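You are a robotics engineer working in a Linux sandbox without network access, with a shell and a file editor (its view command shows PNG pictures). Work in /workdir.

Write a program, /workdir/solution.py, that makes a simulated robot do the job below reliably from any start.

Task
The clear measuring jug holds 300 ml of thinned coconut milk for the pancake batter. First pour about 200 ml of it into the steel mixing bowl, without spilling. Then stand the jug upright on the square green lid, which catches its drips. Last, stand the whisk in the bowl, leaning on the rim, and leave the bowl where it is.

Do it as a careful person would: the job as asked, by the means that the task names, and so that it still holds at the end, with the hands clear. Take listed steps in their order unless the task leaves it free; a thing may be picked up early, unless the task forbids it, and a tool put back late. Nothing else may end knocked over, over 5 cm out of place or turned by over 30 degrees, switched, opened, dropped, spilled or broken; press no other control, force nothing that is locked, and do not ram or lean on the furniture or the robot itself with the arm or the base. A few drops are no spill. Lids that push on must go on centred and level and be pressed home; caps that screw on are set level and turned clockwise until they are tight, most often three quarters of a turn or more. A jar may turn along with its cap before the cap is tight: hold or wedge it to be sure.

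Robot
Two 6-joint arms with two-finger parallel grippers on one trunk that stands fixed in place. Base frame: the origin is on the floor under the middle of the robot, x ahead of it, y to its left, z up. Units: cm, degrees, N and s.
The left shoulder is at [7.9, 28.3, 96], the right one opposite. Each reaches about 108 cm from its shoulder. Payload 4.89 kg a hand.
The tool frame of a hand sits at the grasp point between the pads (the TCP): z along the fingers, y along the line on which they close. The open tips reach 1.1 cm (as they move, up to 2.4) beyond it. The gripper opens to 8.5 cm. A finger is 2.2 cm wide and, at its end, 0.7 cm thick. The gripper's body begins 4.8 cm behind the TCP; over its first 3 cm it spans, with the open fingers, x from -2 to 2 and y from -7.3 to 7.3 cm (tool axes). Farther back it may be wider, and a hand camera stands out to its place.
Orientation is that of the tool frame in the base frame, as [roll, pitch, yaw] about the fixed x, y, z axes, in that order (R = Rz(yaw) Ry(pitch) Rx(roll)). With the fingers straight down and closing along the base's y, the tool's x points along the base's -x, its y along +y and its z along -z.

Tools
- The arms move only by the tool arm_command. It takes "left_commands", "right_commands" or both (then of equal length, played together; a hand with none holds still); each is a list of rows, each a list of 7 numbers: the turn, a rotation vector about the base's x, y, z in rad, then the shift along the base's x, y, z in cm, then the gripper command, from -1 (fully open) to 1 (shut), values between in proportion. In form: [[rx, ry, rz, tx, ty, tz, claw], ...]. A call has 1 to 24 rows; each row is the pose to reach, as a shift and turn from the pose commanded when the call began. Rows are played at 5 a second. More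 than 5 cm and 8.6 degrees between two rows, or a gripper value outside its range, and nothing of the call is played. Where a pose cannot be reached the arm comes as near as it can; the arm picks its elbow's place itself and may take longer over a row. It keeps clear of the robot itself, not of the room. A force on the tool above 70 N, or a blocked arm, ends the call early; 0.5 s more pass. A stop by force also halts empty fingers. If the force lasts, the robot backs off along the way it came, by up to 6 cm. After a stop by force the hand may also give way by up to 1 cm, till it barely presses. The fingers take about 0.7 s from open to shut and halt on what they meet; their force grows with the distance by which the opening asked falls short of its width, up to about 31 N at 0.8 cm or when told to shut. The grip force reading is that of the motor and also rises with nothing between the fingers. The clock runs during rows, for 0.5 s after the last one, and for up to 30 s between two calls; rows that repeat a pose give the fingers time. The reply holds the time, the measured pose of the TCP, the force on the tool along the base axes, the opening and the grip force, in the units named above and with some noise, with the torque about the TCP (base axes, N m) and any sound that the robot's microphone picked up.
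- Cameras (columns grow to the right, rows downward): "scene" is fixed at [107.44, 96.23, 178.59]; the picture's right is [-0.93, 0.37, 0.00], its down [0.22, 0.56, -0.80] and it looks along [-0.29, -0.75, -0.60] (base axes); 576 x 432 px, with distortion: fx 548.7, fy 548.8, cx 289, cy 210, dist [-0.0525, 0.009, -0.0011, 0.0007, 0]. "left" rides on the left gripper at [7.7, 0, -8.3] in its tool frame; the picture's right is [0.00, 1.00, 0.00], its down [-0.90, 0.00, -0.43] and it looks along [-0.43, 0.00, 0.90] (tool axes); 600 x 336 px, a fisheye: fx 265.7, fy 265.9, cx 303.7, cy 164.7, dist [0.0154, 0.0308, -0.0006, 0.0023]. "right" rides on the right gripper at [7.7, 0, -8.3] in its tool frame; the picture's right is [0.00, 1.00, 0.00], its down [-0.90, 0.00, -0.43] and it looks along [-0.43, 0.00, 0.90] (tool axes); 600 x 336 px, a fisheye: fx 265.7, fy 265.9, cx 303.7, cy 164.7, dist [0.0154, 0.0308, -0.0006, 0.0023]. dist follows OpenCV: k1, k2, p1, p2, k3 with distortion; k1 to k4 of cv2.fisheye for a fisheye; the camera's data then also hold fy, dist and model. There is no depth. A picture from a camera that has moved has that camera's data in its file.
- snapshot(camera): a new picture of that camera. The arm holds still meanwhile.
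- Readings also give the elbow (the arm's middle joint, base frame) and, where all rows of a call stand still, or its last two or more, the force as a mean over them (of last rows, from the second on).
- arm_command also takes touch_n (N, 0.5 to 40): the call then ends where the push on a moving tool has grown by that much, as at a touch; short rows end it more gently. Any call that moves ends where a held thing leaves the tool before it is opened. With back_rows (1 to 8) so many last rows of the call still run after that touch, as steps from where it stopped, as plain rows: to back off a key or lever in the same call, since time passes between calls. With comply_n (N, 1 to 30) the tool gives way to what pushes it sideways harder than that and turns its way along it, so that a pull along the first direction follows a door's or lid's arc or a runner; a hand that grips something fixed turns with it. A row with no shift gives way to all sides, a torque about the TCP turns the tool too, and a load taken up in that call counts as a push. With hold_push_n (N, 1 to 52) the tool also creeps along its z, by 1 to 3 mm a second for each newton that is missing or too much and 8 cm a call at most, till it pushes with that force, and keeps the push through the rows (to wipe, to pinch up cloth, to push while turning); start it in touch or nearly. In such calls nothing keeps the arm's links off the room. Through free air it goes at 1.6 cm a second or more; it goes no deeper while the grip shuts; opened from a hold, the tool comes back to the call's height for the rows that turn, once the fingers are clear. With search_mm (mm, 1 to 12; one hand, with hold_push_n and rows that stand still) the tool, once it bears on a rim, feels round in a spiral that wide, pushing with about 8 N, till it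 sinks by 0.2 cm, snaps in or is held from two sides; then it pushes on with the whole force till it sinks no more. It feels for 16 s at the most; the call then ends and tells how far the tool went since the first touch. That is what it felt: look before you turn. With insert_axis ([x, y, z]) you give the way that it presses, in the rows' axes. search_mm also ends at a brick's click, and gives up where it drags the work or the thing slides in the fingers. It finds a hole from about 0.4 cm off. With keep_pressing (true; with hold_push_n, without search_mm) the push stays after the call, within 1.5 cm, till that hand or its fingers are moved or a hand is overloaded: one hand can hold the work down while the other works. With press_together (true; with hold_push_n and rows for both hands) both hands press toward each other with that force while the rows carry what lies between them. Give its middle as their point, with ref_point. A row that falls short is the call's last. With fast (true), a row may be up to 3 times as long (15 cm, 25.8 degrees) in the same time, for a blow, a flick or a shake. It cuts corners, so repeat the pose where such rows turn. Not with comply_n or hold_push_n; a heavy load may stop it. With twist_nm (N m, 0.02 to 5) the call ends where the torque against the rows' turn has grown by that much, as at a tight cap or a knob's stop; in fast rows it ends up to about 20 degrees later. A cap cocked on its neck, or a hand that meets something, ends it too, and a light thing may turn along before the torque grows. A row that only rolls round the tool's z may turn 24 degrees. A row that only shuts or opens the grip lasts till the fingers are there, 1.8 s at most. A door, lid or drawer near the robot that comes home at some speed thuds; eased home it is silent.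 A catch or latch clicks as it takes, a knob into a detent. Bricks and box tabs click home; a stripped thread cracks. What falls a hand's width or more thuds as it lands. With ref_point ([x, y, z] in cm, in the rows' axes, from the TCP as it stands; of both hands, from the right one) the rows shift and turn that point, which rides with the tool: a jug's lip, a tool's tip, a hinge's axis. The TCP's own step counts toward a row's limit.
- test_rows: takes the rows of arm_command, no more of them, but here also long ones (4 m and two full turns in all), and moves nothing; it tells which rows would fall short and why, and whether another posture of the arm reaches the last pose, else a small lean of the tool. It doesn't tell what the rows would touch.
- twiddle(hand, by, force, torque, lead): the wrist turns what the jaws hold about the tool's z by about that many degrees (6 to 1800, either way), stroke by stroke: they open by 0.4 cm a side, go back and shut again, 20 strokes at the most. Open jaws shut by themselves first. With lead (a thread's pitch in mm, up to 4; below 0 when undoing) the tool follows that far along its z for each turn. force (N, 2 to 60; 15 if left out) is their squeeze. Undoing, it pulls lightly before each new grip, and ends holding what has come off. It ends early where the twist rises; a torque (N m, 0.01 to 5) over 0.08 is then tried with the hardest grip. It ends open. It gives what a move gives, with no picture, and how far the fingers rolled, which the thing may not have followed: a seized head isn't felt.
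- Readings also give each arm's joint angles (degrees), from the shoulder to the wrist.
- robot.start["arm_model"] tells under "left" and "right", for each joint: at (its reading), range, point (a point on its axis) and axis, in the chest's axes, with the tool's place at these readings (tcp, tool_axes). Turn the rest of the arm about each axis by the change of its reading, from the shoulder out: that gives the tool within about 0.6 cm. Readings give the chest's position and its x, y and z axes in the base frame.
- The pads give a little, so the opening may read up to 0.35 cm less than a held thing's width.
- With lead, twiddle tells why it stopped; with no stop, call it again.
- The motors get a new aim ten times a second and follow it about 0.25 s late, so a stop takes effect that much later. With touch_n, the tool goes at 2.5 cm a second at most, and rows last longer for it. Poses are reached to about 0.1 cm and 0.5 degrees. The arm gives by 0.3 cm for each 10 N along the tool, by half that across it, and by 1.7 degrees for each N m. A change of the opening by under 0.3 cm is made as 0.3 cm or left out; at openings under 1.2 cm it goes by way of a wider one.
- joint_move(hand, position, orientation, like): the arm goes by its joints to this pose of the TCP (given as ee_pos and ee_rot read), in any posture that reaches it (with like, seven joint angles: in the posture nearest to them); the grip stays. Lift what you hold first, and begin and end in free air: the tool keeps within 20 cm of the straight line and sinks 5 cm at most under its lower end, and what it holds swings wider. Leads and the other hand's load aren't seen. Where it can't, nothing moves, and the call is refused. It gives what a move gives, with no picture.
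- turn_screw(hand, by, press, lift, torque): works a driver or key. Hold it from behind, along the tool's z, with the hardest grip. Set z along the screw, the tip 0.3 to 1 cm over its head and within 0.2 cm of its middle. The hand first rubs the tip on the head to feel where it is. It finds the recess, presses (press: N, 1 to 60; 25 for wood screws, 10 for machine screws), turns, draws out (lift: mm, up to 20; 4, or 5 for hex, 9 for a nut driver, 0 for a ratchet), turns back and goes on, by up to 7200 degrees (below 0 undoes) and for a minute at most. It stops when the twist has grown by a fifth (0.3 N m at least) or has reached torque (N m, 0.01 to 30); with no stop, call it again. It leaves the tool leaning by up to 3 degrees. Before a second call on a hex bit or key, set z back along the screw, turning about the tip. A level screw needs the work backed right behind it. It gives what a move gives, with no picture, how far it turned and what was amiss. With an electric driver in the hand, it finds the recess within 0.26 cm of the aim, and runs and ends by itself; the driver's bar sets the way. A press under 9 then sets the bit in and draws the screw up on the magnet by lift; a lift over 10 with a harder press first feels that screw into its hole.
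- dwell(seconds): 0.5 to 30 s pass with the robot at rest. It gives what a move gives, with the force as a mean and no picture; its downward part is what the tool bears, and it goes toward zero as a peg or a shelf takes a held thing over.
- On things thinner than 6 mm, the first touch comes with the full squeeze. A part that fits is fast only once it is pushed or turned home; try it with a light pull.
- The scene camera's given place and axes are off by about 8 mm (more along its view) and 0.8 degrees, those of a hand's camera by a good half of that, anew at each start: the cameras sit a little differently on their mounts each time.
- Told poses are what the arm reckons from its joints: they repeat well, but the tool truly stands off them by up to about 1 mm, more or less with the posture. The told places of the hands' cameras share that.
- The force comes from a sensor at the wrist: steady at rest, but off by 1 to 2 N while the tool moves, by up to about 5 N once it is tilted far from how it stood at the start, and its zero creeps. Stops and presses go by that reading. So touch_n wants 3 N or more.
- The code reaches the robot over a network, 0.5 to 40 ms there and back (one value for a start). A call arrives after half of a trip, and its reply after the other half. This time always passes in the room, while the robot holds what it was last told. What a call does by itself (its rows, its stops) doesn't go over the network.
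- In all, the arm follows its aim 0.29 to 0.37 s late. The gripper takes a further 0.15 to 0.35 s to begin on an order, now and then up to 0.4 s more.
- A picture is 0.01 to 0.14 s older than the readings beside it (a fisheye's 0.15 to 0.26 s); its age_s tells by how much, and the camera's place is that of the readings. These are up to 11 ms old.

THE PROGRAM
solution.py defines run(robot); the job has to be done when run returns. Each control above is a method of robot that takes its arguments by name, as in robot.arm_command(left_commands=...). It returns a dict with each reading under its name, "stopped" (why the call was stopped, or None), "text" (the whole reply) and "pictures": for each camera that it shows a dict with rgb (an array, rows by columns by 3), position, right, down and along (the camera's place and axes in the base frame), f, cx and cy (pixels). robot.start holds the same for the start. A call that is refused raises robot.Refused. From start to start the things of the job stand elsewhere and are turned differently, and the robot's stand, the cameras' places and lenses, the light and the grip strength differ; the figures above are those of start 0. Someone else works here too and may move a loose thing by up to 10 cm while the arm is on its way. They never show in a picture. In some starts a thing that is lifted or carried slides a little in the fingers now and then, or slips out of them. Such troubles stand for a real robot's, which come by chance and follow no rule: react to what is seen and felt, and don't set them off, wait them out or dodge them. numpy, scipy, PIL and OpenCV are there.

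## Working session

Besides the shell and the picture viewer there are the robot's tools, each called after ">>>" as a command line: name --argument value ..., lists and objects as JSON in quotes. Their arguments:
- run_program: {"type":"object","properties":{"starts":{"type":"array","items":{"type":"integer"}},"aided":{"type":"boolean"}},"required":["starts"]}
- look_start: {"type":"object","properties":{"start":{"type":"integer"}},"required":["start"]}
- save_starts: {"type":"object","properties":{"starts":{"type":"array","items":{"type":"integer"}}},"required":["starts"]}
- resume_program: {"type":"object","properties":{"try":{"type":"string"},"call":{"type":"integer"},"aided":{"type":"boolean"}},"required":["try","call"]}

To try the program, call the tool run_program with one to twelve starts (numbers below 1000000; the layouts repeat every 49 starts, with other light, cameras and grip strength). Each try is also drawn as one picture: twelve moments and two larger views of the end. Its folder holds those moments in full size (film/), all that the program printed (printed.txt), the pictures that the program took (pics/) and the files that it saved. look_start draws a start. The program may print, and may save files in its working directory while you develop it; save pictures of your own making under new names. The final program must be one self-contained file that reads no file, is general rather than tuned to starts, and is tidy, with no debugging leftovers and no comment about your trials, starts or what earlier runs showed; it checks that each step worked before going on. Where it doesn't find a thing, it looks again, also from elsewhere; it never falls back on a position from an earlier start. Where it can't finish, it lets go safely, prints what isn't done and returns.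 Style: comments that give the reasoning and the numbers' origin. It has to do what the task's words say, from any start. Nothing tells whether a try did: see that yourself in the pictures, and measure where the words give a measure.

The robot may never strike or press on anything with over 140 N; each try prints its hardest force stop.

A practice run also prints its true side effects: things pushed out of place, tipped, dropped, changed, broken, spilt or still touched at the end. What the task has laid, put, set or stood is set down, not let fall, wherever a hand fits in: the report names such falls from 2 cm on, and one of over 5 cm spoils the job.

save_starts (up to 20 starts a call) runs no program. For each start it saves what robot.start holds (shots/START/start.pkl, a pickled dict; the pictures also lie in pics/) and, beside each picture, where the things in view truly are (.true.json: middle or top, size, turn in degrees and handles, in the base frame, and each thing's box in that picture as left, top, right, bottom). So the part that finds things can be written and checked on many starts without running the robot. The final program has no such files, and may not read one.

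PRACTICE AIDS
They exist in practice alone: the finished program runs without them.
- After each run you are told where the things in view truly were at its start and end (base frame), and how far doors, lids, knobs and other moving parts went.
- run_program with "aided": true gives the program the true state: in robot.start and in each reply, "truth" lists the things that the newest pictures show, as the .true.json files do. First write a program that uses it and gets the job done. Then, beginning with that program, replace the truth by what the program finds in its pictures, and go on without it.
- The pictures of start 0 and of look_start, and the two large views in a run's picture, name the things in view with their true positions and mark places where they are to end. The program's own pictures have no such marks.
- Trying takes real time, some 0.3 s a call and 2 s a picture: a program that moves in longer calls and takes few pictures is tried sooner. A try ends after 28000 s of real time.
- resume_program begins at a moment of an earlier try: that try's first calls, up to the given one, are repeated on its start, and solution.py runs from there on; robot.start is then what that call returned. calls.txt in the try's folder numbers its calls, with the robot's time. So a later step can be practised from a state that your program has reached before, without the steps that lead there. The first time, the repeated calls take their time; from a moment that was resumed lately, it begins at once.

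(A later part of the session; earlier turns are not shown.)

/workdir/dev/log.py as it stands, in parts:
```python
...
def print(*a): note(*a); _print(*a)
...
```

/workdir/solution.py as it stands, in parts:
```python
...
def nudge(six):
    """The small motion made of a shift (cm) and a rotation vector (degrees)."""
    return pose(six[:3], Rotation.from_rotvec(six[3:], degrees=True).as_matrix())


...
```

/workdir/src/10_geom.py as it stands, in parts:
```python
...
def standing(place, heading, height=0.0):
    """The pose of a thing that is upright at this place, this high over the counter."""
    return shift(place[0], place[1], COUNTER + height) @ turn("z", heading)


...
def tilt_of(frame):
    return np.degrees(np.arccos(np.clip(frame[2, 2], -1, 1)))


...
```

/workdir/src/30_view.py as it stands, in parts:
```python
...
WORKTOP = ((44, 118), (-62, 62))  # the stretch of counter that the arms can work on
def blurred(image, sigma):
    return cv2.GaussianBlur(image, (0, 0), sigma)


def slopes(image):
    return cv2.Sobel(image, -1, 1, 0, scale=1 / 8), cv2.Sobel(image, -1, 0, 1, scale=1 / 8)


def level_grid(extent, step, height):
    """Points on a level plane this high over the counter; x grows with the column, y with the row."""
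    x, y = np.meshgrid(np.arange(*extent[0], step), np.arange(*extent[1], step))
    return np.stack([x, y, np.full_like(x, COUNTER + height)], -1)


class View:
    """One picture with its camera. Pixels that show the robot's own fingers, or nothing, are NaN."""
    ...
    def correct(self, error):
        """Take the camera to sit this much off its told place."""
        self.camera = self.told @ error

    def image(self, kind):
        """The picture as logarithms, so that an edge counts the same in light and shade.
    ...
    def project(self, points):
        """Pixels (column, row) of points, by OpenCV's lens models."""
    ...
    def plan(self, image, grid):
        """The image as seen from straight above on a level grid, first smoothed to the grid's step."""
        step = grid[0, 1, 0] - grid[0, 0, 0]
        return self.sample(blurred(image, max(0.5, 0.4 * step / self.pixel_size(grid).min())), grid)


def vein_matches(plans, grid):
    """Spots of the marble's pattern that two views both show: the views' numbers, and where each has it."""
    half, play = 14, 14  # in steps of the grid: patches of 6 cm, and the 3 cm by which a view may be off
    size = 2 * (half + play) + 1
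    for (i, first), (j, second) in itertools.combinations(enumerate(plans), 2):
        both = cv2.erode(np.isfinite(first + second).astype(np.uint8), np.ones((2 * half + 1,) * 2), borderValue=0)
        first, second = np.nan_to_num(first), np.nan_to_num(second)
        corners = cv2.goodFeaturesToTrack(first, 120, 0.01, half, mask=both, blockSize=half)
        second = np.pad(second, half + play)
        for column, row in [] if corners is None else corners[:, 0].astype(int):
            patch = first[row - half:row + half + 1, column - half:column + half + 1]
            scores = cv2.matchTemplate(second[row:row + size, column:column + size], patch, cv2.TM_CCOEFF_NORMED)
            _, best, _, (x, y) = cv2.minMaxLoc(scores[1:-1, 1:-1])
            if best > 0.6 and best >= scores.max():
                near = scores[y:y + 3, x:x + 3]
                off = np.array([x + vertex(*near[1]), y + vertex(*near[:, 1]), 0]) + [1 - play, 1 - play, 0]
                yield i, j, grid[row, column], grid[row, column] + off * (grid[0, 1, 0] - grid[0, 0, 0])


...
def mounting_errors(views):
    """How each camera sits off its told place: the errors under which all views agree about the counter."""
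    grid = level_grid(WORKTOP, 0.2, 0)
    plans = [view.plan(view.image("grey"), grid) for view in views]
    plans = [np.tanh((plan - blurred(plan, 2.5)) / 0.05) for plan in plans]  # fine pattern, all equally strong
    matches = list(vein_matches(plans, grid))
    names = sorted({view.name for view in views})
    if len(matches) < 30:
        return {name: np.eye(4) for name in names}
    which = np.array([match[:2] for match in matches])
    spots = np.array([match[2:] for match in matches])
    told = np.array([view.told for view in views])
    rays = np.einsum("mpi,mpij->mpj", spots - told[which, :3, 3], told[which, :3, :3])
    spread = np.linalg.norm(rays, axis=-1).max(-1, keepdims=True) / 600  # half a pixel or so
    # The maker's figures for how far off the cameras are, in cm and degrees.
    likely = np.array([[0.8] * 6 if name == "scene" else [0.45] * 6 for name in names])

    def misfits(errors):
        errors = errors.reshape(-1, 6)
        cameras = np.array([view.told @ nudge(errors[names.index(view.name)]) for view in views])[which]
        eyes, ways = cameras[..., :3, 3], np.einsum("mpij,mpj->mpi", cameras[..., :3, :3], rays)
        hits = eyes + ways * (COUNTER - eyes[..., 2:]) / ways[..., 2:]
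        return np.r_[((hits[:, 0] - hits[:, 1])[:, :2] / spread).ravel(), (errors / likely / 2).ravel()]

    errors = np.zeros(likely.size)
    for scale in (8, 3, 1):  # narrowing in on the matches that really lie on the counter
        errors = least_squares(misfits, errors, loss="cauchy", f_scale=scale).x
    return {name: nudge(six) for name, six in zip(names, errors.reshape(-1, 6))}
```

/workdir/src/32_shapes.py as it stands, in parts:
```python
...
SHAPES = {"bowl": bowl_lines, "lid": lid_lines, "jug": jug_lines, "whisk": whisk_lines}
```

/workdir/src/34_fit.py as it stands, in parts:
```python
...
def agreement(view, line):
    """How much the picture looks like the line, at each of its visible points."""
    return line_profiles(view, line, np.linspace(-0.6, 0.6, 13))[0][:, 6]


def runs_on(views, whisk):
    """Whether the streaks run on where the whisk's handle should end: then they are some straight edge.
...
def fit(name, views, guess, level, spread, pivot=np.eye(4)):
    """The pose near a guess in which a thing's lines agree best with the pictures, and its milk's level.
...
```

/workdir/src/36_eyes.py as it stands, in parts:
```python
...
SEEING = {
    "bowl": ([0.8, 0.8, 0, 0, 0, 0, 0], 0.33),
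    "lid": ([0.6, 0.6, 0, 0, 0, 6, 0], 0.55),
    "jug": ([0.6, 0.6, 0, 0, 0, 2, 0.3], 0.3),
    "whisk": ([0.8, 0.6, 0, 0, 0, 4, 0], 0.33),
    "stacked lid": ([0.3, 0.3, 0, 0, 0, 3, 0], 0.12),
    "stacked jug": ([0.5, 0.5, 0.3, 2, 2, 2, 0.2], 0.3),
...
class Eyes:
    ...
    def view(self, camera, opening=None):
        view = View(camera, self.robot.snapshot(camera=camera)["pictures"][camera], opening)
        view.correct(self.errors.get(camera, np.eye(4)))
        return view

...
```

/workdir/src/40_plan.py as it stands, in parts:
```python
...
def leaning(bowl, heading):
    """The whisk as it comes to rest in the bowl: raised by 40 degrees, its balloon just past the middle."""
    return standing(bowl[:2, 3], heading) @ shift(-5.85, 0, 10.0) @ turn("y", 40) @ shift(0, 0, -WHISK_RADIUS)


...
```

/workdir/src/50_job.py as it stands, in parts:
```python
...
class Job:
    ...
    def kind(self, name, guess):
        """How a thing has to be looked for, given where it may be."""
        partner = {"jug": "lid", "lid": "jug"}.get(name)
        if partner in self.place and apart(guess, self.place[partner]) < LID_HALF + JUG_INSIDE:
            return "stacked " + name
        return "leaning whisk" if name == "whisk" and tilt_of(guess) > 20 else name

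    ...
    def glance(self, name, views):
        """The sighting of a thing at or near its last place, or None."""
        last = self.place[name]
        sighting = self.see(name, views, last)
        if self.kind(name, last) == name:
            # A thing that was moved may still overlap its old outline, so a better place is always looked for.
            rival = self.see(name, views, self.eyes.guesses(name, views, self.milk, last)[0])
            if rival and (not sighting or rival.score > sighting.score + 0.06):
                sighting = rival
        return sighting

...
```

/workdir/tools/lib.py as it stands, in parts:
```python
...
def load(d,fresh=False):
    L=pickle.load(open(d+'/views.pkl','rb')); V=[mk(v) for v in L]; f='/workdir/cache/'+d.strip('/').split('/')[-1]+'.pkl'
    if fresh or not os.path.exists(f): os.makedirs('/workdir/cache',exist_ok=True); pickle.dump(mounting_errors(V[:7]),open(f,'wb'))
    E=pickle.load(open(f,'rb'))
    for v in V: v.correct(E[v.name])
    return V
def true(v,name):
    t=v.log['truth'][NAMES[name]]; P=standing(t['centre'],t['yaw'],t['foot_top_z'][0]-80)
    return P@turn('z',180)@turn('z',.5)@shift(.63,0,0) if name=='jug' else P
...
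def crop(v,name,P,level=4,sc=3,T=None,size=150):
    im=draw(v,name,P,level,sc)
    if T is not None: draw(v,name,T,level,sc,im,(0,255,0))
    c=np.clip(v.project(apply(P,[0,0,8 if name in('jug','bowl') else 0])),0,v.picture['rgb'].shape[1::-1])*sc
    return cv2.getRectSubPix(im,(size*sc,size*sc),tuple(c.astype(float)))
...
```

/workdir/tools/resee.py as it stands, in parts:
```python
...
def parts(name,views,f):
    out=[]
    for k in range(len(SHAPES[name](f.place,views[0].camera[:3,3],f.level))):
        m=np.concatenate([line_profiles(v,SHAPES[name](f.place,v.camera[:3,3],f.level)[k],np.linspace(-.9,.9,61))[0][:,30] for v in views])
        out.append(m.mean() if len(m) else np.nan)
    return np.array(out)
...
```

View /workdir/runs/031_start3250/film.png

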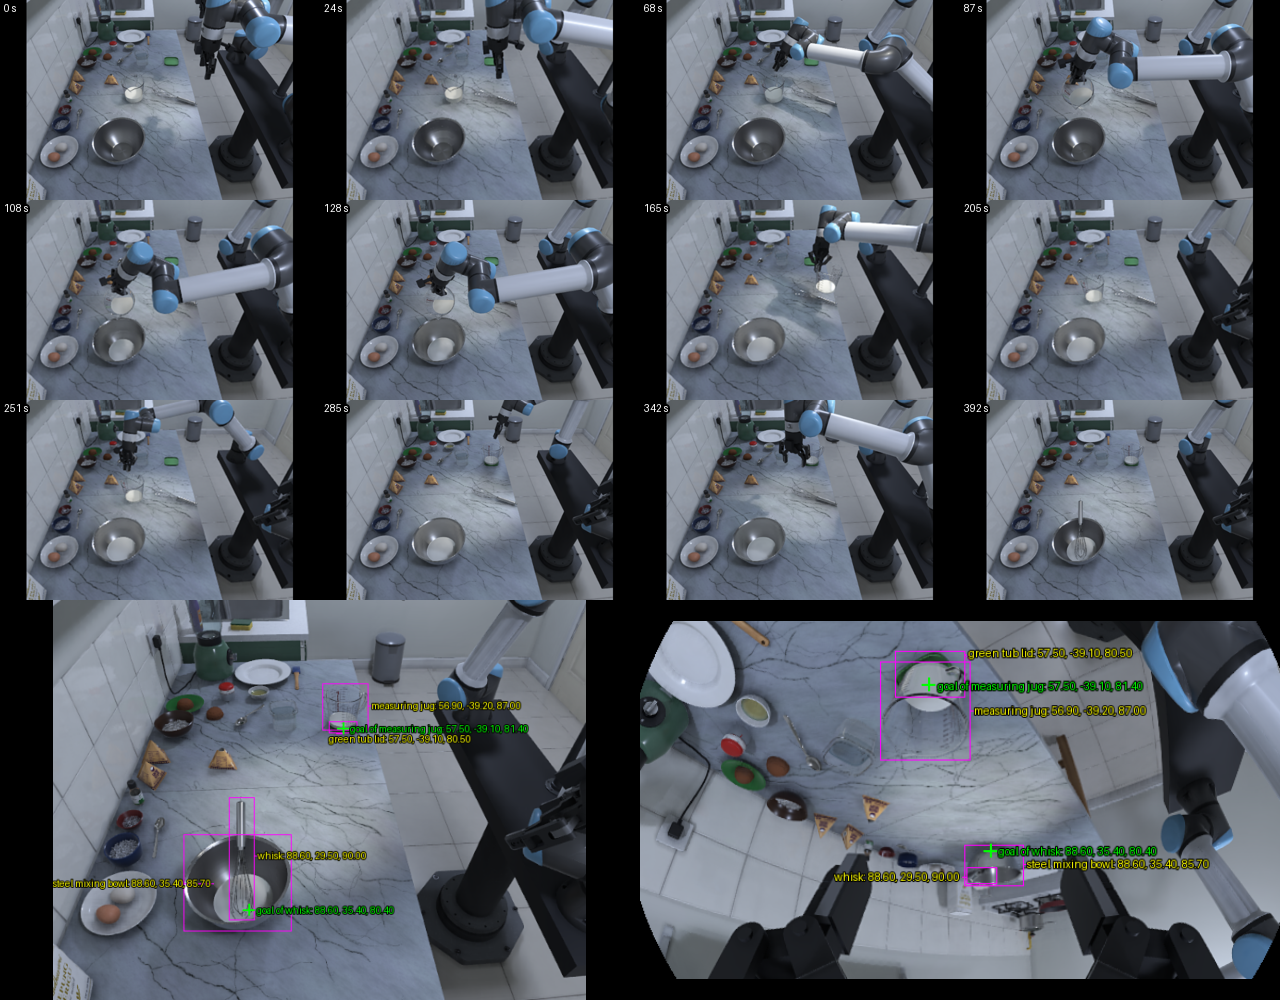

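```bash
cd /workdir; ls runs/031_start3250/pics | grep png | tr '\n' ' '; ls runs/031_start3250/film; cat runs/031_start3250/pics/$(ls runs/031_start3250/pics | grep json | sed -n 20p); echo; ls runs/031_start9812/pics | grep png | tr '\n' ' '
```

```text
000_left.png 000_right.png 000_scene.png 005_right.png 008_right.png 013_right.png 020_left.png 023_left.png 028_left.png 029_scene.png 037_left.png 038_right.png 039_scene.png 048_left.png 053_left.png 054_right.png 055_scene.png 062_left.png 064_left.png 065_right.png 066_scene.png 075_left.png 077_left.png 078_right.png 079_scene.png 088_left.png 090_left.png 091_right.png 092_scene.png 100_left.png 109_left.png 110_right.png 111_scene.png 120_left.png 132_right.png 136_right.png 140_right.png 146_left.png 149_left.png 154_left.png 155_scene.png 165_right.png 166_left.png 167_scene.png 175_right.png 179_right.png 180_left.png 181_scene.png 186_right.png 192_right.png 193_left.png 194_scene.png 203_left.png 204_right.png 205_scene.png 210_right.png 213_right.png 218_right.png 223_left.png 226_left.png 231_left.png 232_scene.png 244_left.png 245_right.png 246_scene.png 255_left.png 256_right.png 257_scene.png 00_0s.png
01_24s.png
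02_68s.png
03_87s.png
04_108s.png
05_128s.png
06_165s.png
07_205s.png
08_251s.png
09_285s.png
10_342s.png
11_392s.png
{"position": [36.04, -59.95, 126.01], "right": [-0.8199, 0.5719, 0.0232], "down": [0.3377, 0.4505, 0.8264], "along": [0.4622, 0.6855, -0.5625], "f": 265.7, "cx": 303.7, "cy": 164.7, "fy": 265.9, "dist": [0.0154, 0.0308, -0.0006, 0.0023], "model": "fisheye", "age_s": 0.238}
000_left.png 000_right.png 000_scene.png 005_right.png 008_right.png 013_right.png 020_left.png 023_left.png 028_left.png 029_scene.png 040_right.png 041_left.png 042_scene.png 051_right.png 059_right.png 067_right.png 068_left.png 069_scene.png 079_left.png 080_right.png 081_scene.png 089_left.png 094_left.png 095_right.png 096_scene.png 102_left.png 105_left.png 106_right.png 107_scene.png 115_left.png 117_left.png 118_right.png 119_scene.png 127_left.png 129_left.png 130_right.png 131_scene.png 139_left.png 145_left.png 146_right.png 147_scene.png 152_left.png 159_left.png 160_right.png 161_scene.png 165_left.png 166_right.png 167_scene.png 174_right.png 177_right.png 181_right.png 187_left.png 190_left.png 195_left.png 196_scene.png 207_left.png 208_right.png 209_scene.png 218_left.png 219_right.png 220_scene.png 226_right.png 230_right.png 234_right.png 239_left.png 243_left.png 247_left.png 248_scene.png 
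```

```bash
cd /workdir && cat > tools/pics.py <<'EOF'
__name__='x'
exec(open('/workdir/tools/resee.py').read())
exec(open('/workdir/src/40_plan.py').read())
import json
def pics(d,opening=None):
    P={}
    for f in sorted(glob.glob(d+'/pics/*.png')):
        n,c=os.path.basename(f)[:-4].split('_')
        if n=='000': continue
        p=json.load(open(f[:-4]+'.json')); p['rgb']=cv2.imread(f)[...,::-1].copy(); p.setdefault('model','pinhole')
        P[int(n)]=View(c,p,None if c=='scene' else 8.5)
    V=list(P.values()); E=mounting_errors(V[:7])
    for v in V: v.correct(E[v.name])
    return P
EOF
cat > /tmp/a.py <<'EOF'
exec(open('/workdir/tools/pics.py').read())
rows=[]
for d,ids,n,T,op in [('runs/031_start3250',(109,110,111),'lid',standing([57.4,-39.3],-94),.5),('runs/031_start3250',(203,204,205),'whisk',standing([60.1,1.1],-24),4.5),
   ('runs/031_start9812',(165,166,167),'whisk',standing([59.3,12.3],-98),4.5),('runs/031_start9812',(218,219,220),'whisk',leaning(standing([84.2,40.9],0),-91),4.5)]:
    P=pics(d); V=[P[i] for i in ids]; V[0].opening=op; V[0].slopes.cache_clear()
    k='leaning whisk' if tilt_of(T)>20 else n
    f=fit(n,V,T,0,SEEING[k][0])
    M=[np.concatenate([agreement(v,l) for l in SHAPES[n](f.place,v.camera[:3,3],0)]) for v in V]
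    print(d,k,f.score,(f.place-T)[:3,3],[(len(m),round(float(m.mean()),2) if len(m) else None) for m in M],parts(n,V,f),n=='whisk' and runs_on(V,f))
    rows.append(np.hstack([crop(v,n,f.place,0,sc=2,size=160) for v in V]))
cv2.imwrite('v/a.jpg',np.vstack(rows)[...,::-1])
EOF
python3 /tmp/a.py
```

```text
runs/031_start3250 lid 0.46575347 [-0.01  0.3   0.  ] [(60, 0.0), (80, 1.09), (80, 0.19)] [0.45 0.49] False
runs/031_start3250 whisk 0.30298126 [-0.1  -0.14  0.  ] [(160, 0.32), (160, 0.25), (160, 0.34)] [ 0.52  0.62  0.76  0.58  0.14  0.12  0.17  0.15 -0.28 -0.09] False
runs/031_start9812 whisk 0.27996436 [-0.67  0.2   0.  ] [(96, 0.52), (160, 0.16), (160, 0.26)] [ 0.46  0.67  0.48  0.49  0.13  0.14  0.17  0.02 -0.22  0.03] False
runs/031_start9812 leaning whisk 0.31266785 [1.09 0.36 0.35] [(100, 0.34), (160, 0.32), (160, 0.29)] [0.39 0.48 0.53 0.52 0.08 0.04 0.1  0.23 0.38 0.43] False
```

View /workdir/v/a.jpg

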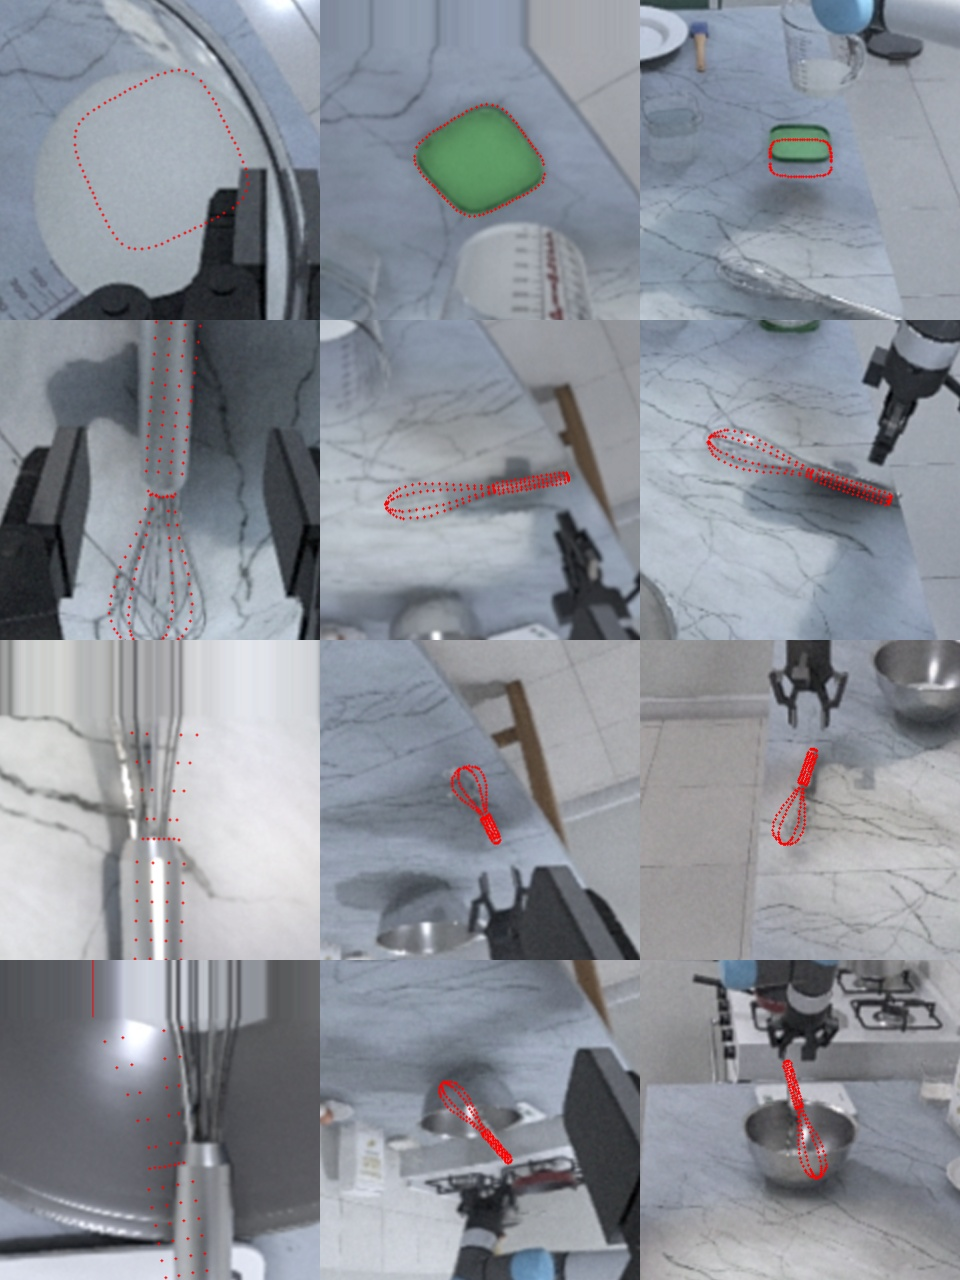

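```bash
cd /workdir && cat > /tmp/a.py <<'EOF'
exec(open('/workdir/tools/pics.py').read())
import re
for d in sorted(glob.glob('runs/031_*')):
    P={}
    for f in sorted(glob.glob(d+'/pics/*.png'))[3:10]:
        n,c=os.path.basename(f)[:-4].split('_'); p=json.load(open(f[:-4]+'.json')); p['rgb']=cv2.imread(f)[...,::-1].copy(); p.setdefault('model','pinhole')
        P[int(n)]=View(c,p,None if c=='scene' else 8.5)
    V=list(P.values())
    grid = level_grid(WORKTOP, 0.2, 0)
    def pl():
        plans = [view.plan(view.image("grey"), grid) for view in V]
        return [np.tanh((plan - blurred(plan, 2.5)) / 0.05) for plan in plans]
    M=list(vein_matches(pl(),grid)); E=mounting_errors(V)
    for v in V: v.correct(E[v.name])
    M2=list(vein_matches(pl(),grid))
    def st(M):
        S=[m for m in M if m[1]==6]; o=np.array([np.linalg.norm(m[2]-m[3]) for m in S]); y=np.array([m[2][1] for m in S])
        H=np.array([np.linalg.norm(m[2]-m[3]) for m in M if m[1]!=6])
        return f'scene n={len(S)} med {np.median(o):.2f} n<.3 {np.sum(o<.3)} y-range {np.percentile(y[o<.5],[5,95]).round() if (o<.5).any() else None} hands n={len(H)} med {np.median(H):.2f}'
    e=E['scene']
    print(d[9:],V[6].told[:3,3],'|',st(M),'|',st(M2),e[:3,3],Rotation.from_matrix(e[:3,:3]).as_rotvec(degrees=True))
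EOF
python3 /tmp/a.py
```

```text
start1003 [ 94.37  59.82 180.18] | scene n=201 med 2.77 n<.3 0 y-range None hands n=1003 med 0.60 | scene n=327 med 0.03 n<.3 312 y-range [-42.  39.] hands n=956 med 0.04 [1.17 0.13 0.25] [-0.63  0.57  0.22]
start10935 [108.22 -61.54 172.45] | scene n=413 med 1.77 n<.3 0 y-range None hands n=1033 med 1.16 | scene n=427 med 0.04 n<.3 401 y-range [-33.  35.] hands n=1032 med 0.05 [-1.04  0.38 -0.59] [-0.42  0.56 -0.43]
start12060 [ 91.47 115.19 194.65] | scene n=91 med 2.71 n<.3 0 y-range None hands n=923 med 0.59 | scene n=317 med 0.05 n<.3 285 y-range [-30.  38.] hands n=912 med 0.03 [ 0.12 -0.08 -0.37] [-0.61  0.55 -0.77]
start13191 [100.82 -58.63 149.69] | scene n=330 med 0.89 n<.3 12 y-range [-31.  54.] hands n=649 med 0.77 | scene n=348 med 0.04 n<.3 304 y-range [-33.  50.] hands n=645 med 0.06 [-0.03  0.03  0.45] [-0.17  0.5   0.13]
start2117 [ 81.65  80.41 145.04] | scene n=139 med 2.22 n<.3 0 y-range None hands n=660 med 0.44 | scene n=228 med 0.03 n<.3 204 y-range [-47.  32.] hands n=671 med 0.05 [-0.58  1.05 -1.46] [-0.26  0.32  0.72]
start3250 [ 74.99  85.18 163.21] | scene n=59 med 2.38 n<.3 0 y-range None hands n=932 med 0.50 | scene n=191 med 0.96 n<.3 54 y-range [21. 49.] hands n=912 med 0.05 [ 2.83  4.39 -0.01] [ 1.44 -1.07  0.06]
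start4388 [126.09  61.68 157.1 ] | scene n=304 med 1.89 n<.3 1 y-range [-38. -10.] hands n=909 med 0.84 | scene n=336 med 0.04 n<.3 293 y-range [-39.  41.] hands n=918 med 0.04 [-0.7   0.88 -0.31] [-0.32  0.65  1.08]
start5421 [ 83.03  90.58 201.51] | scene n=241 med 1.51 n<.3 5 y-range [27. 48.] hands n=738 med 0.49 | scene n=266 med 0.04 n<.3 254 y-range [-35.  43.] hands n=760 med 0.05 [-0.24 -0.82  0.87] [-0.72  0.52  0.09]
start6574 [112.43  88.61 152.77] | scene n=267 med 1.62 n<.3 0 y-range [10. 10.] hands n=896 med 0.68 | scene n=295 med 0.03 n<.3 273 y-range [-31.  39.] hands n=890 med 0.04 [-0.68  0.29 -1.45] [-0.23  0.47 -0.7 ]
start7609 [ 89.72 -42.87 181.07] | scene n=361 med 1.63 n<.3 0 y-range [10. 12.] hands n=804 med 0.71 | scene n=368 med 0.04 n<.3 333 y-range [-39.  27.] hands n=815 med 0.05 [-0.42 -0.11  0.33] [ 0.74 -0.18  0.28]
start8746 [107.33  61.23 170.66] | scene n=305 med 1.09 n<.3 0 y-range [14. 40.] hands n=955 med 0.86 | scene n=310 med 0.05 n<.3 282 y-range [-36.  37.] hands n=943 med 0.04 [0.34 0.63 0.75] [ 0.23 -0.44 -0.63]
start9812 [ 63.28 -82.23 157.92] | scene n=280 med 1.95 n<.3 0 y-range None hands n=925 med 0.75 | scene n=344 med 0.04 n<.3 307 y-range [-44.  33.] hands n=892 med 0.04 [-0.2  -0.2   1.15] [-0.73  0.75  0.43]
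```

```bash
cd /workdir && cp solution.py solution_v1.py && cat > /tmp/cal.py <<'EOF'
exec(open('/workdir/tools/pics.py').read())
old_src=open('/workdir/src/30_view.py').read()
def variant(play,scales):
    g=dict(globals()); exec(old_src.replace('half, play = 14, 14',f'half, play = 14, {play}').replace('in (8, 3, 1)',f'in {scales}'),g); return g['mounting_errors']
VAR={'14':variant(14,(8,3,1)),'30':variant(30,(8,3,1)),'30b':variant(30,(20,8,3,1)),'40b':variant(40,(20,8,3,1))}
pts=level_grid(((52,106),(-45,46)),9,0).reshape(-1,3)
rng=np.random.default_rng(1)
for d in sys.argv[1:]:
    V=[]
    for f in sorted(glob.glob(d+'/pics/*.png'))[3:10]:
        n,c=os.path.basename(f)[:-4].split('_'); p=json.load(open(f[:-4]+'.json')); p['rgb']=cv2.imread(f)[...,::-1].copy(); p.setdefault('model','pinhole')
        V.append(View(c,p,None if c=='scene' else 8.5))
    E=VAR['40b'](V); true=V[6].told@E['scene']; told0=V[6].told.copy()
    V[6].camera=true; ref=V[6].project(pts)
    out=f"{d[9:]} {E['scene'][:3,3]} {Rotation.from_matrix(E['scene'][:3,:3]).as_rotvec(degrees=True)}"
    for k in range(3):
        a=rng.uniform(0,6.28); ang=[0,1.5,2.0][k]
        V[6].told=V[6].camera=told0 if k==0 else true@nudge(np.r_[rng.normal(0,.8,3),ang*np.cos(a),ang*np.sin(a),rng.normal(0,.5)])
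        out+=' |'
        for name,fn in VAR.items():
            V[6].camera=V[6].told; t0=time.process_time(); e=fn(V)['scene']; t=time.process_time()-t0; V[6].correct(e)
            out+=f" {np.abs(V[6].project(pts)-ref).max():.1f}"+(f'({t:.0f}s)' if k==0 else '')
    print(out,flush=True)
EOF
ls -d runs/031_* > /tmp/l; (OMP_NUM_THREADS=1 python3 /tmp/cal.py $(sed -n '1~2p' /tmp/l) & OMP_NUM_THREADS=1 python3 /tmp/cal.py $(sed -n '2~2p' /tmp/l); wait)
```

```text
start1003 [1.25 0.1  0.3 ] [-0.66  0.53  0.25] | 0.1(2s) 0.0(1s) 0.0(1s) 0.0(1s) | 27.2 0.0 0.0 0.0 | 0.4 0.0 0.0 0.0
start10935 [-1.05  0.38 -0.58] [-0.42  0.57 -0.43] | 0.0(2s) 0.0(1s) 0.0(1s) 0.0(2s) | 20.7 0.1 0.1 0.1 | 1.2 0.1 0.1 0.1
start12060 [-0.09 -0.1  -0.18] [-0.63  0.63 -0.81] | 0.3(2s) 0.0(1s) 0.0(1s) 0.0(1s) | 0.6 0.1 0.1 0.1 | 21.7 0.6 0.6 0.1
start13191 [-0.01  0.02  0.45] [-0.17  0.49  0.13] | 0.0(2s) 0.0(1s) 0.0(1s) 0.0(1s) | 0.3 0.1 0.1 0.1 | 0.3 0.1 0.1 0.1
start3250 [0.67 0.33 0.96] [-1.05  0.04 -0.69] | 9.5(2s) 0.1(1s) 0.1(1s) 0.0(1s) | 18.8 0.6 0.6 0.1 | 10.4 0.2 0.2 0.2
start2117 [-0.51  1.   -1.43] [-0.29  0.28  0.75] | 0.1(2s) 0.0(1s) 0.0(1s) 0.0(1s) | 32.8 15.6 15.6 0.6 | 1.4 0.2 0.2 0.2
start5421 [-0.24 -0.76  0.9 ] [-0.69  0.52  0.08] | 0.0(2s) 0.0(1s) 0.0(1s) 0.0(1s) | 15.2 0.1 0.1 0.0 | 20.7 0.1 0.1 0.1
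start4388 [-0.73  0.84 -0.32] [-0.34  0.67  1.08] | 0.0(2s) 0.0(1s) 0.0(1s) 0.0(1s) | 0.5 0.1 0.1 0.1 | 11.2 0.1 0.1 0.1
start7609 [-0.42 -0.06  0.33] [ 0.77 -0.18  0.28] | 0.0(2s) 0.0(1s) 0.0(1s) 0.0(2s) | 0.2 0.1 0.1 0.0 | 19.7 0.1 0.1 0.0
start6574 [-0.68  0.16 -1.45] [-0.3   0.47 -0.7 ] | 0.2(2s) 0.0(1s) 0.0(1s) 0.0(1s) | 0.3 0.1 0.1 0.2 | 40.7 0.0 0.0 0.0
start9812 [-0.21 -0.28  1.14] [-0.78  0.76  0.45] | 0.1(2s) 0.0(1s) 0.0(1s) 0.0(1s) | 9.3 0.1 0.1 0.0 | 1.6 0.1 0.1 0.1
start8746 [0.33 0.65 0.75] [ 0.24 -0.44 -0.63] | 0.0(2s) 0.0(1s) 0.0(1s) 0.0(1s) | 0.3 0.1 0.1 0.1 | 11.1 0.0 0.0 0.0
```

```bash
cd /workdir && python3 - <<'EOF'
def sub(f,a,b):
    s=open(f).read(); assert s.count(a)==1,(f,a,s.count(a)); open(f,'w').write(s.replace(a,b))
sub('src/30_view.py','''    half, play = 14, 14  # in steps of the grid: patches of 6 cm, and the 3 cm by which a view may be off
''','''    half, play = 14, 40  # in steps of the grid: patches of 6 cm, and the 8 cm that 2 degrees make in a far view
''')
sub('src/30_view.py','in (8, 3, 1):','in (20, 8, 3, 1):')
sub('src/36_eyes.py','''    "stacked lid":''','''    "half-hidden lid": ([0.6, 0.6, 0, 0, 0, 6, 0], 0.33),
    "stacked lid":''')
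sub('src/50_job.py','''        partner = {"jug": "lid", "lid": "jug"}.get(name)
''','''        if name == "lid" and self.held == "jug":
            return "half-hidden lid"  # the milk and the arm may block two of the three views
        partner = {"jug": "lid", "lid": "jug"}.get(name)
''')
sub('src/50_job.py','''        if self.kind(name, last) == name:
''','''        if not self.kind(name, last).startswith(("stacked", "leaning")):
''')
EOF
cat > /tmp/a.py <<'EOF'
import cv2,glob,numpy as np
rows=[]
for d in ('runs/031_start8746','runs/031_start13191'):
    fs=sorted(glob.glob(d+'/pics/*.png')); print([f.split('/')[-1][:-4] for f in fs][-26:])
    S=[f for f in fs if 'scene' in f][-6:]
    ims=[cv2.resize(cv2.imread(f),(432,324)) for f in S]
    for im,f in zip(ims,S): cv2.putText(im,f[9:],(5,15),0,.45,(0,255,255),1)
    rows+=[np.hstack(ims[:3]),np.hstack(ims[3:])]
cv2.imwrite('v/a.jpg',np.vstack(rows))
EOF
python3 /tmp/a.py
```

```text
['108_left', '109_right', '110_scene', '115_left', '122_left', '123_right', '124_scene', '131_left', '132_right', '133_scene', '145_right', '148_right', '152_right', '158_left', '161_left', '166_left', '167_scene', '174_left', '175_right', '176_scene', '186_left', '187_right', '188_scene', '197_left', '198_right', '199_scene']
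['105_left', '106_right', '107_scene', '112_left', '119_left', '120_right', '121_scene', '127_left', '128_right', '129_scene', '141_right', '144_right', '149_right', '154_left', '158_left', '162_left', '163_scene', '169_left', '170_right', '171_scene', '181_left', '182_right', '183_scene', '192_left', '193_right', '194_scene']
```

View /workdir/v/a.jpg

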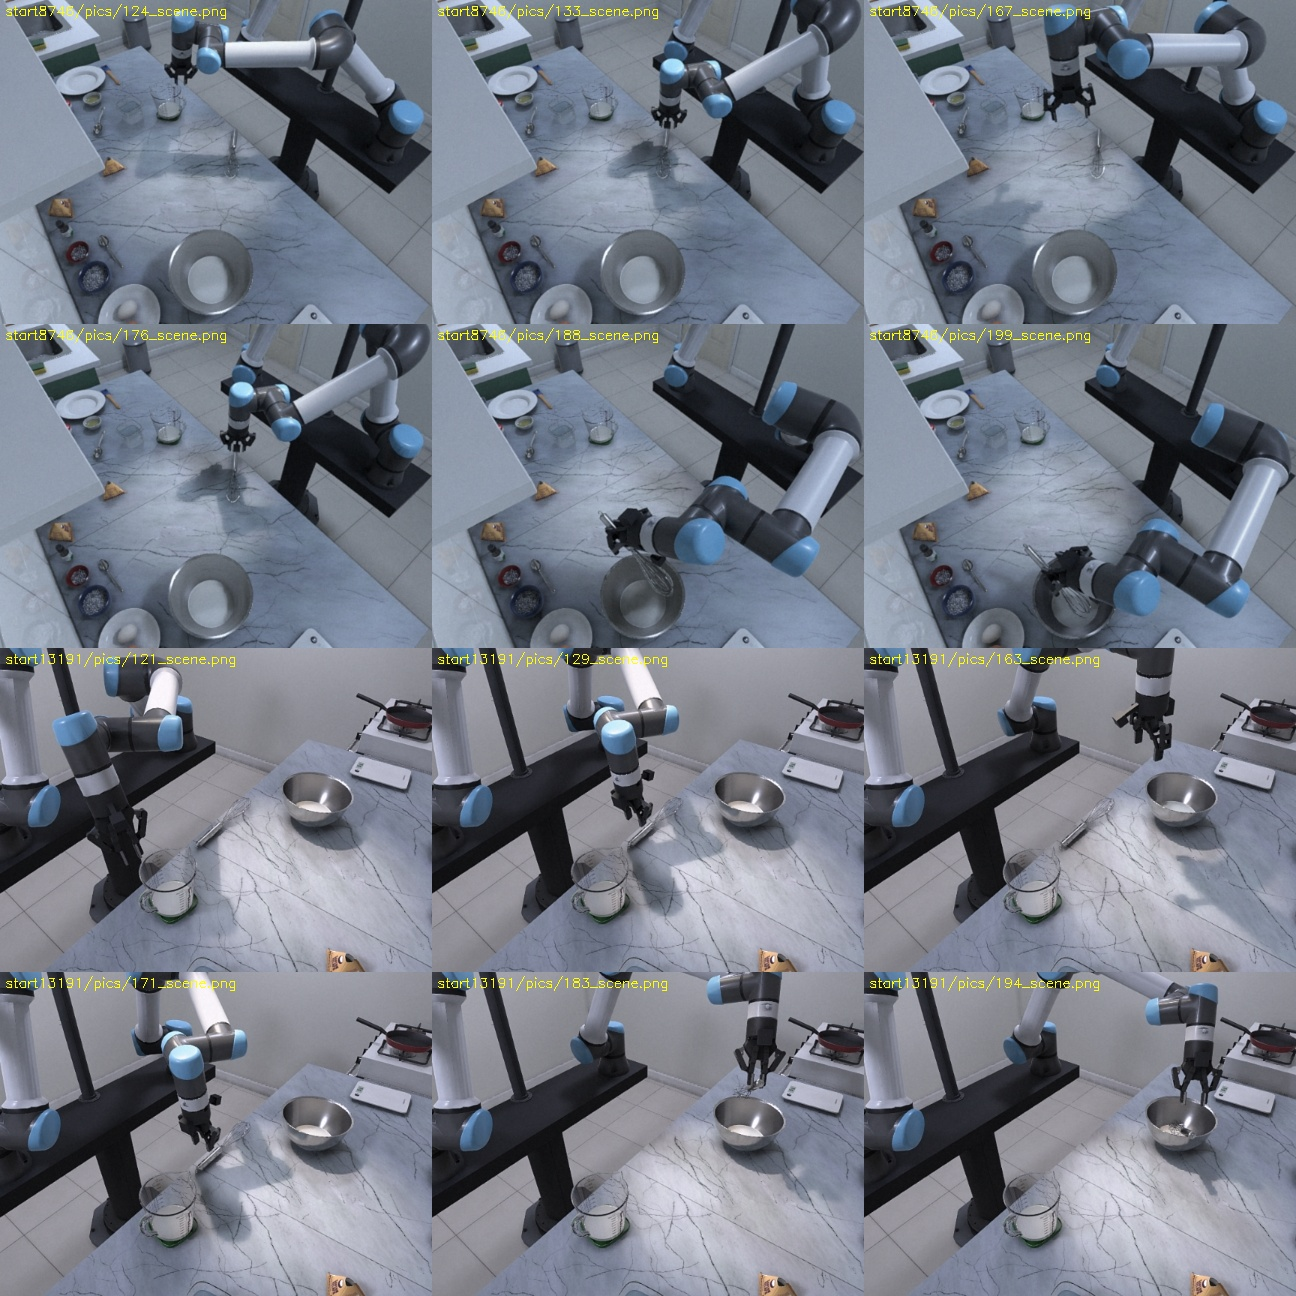

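```bash
cd /workdir && cat src/*.py > solution.py && python3 tools/fake.py 0 0 0 16 | cut -c1-120; awk 'length>120' solution.py; md5sum solution.py; python3 - <<'EOF'
import numpy as np
r=np.random.default_rng(5); L=r.permutation(49); N=[int(49*r.integers(300,20000)+l) for l in L]
for i in range(0,49,12): print(N[i:i+12])
EOF
```

```text
 0 181s 114 room 2.6 edge -10 cpu 4.4 | jug R 5.6 q6 -155 ->q6 -127 5cm -26 | jug L 3.9 q6 155 ->q6 148 26cm -15 | whisk
16 140s 90 room 1.4 edge -2 cpu 1.8 | jug L 1.4 q6 168 ->q6 127 46cm -66 | whisk L 4.5 q6 2 ->q6 84 39cm 114
bead6db0dacb008902f10a6aadfd73c8  solution.py
[129389, 158570, 285954, 688985, 574150, 447694, 178392, 785937, 786718, 242020, 72357, 323373]
[155636, 786824, 516217, 504179, 295212, 503517, 948583, 242731, 756097, 28721, 317597, 915559]
[855731, 97530, 828454, 830318, 452240, 369841, 961072, 932739, 668434, 400235, 217617, 918651]
[274176, 551545, 665926, 246517, 318906, 730398, 205217, 665680, 926502, 675122, 638458, 462459]
[949023]
```

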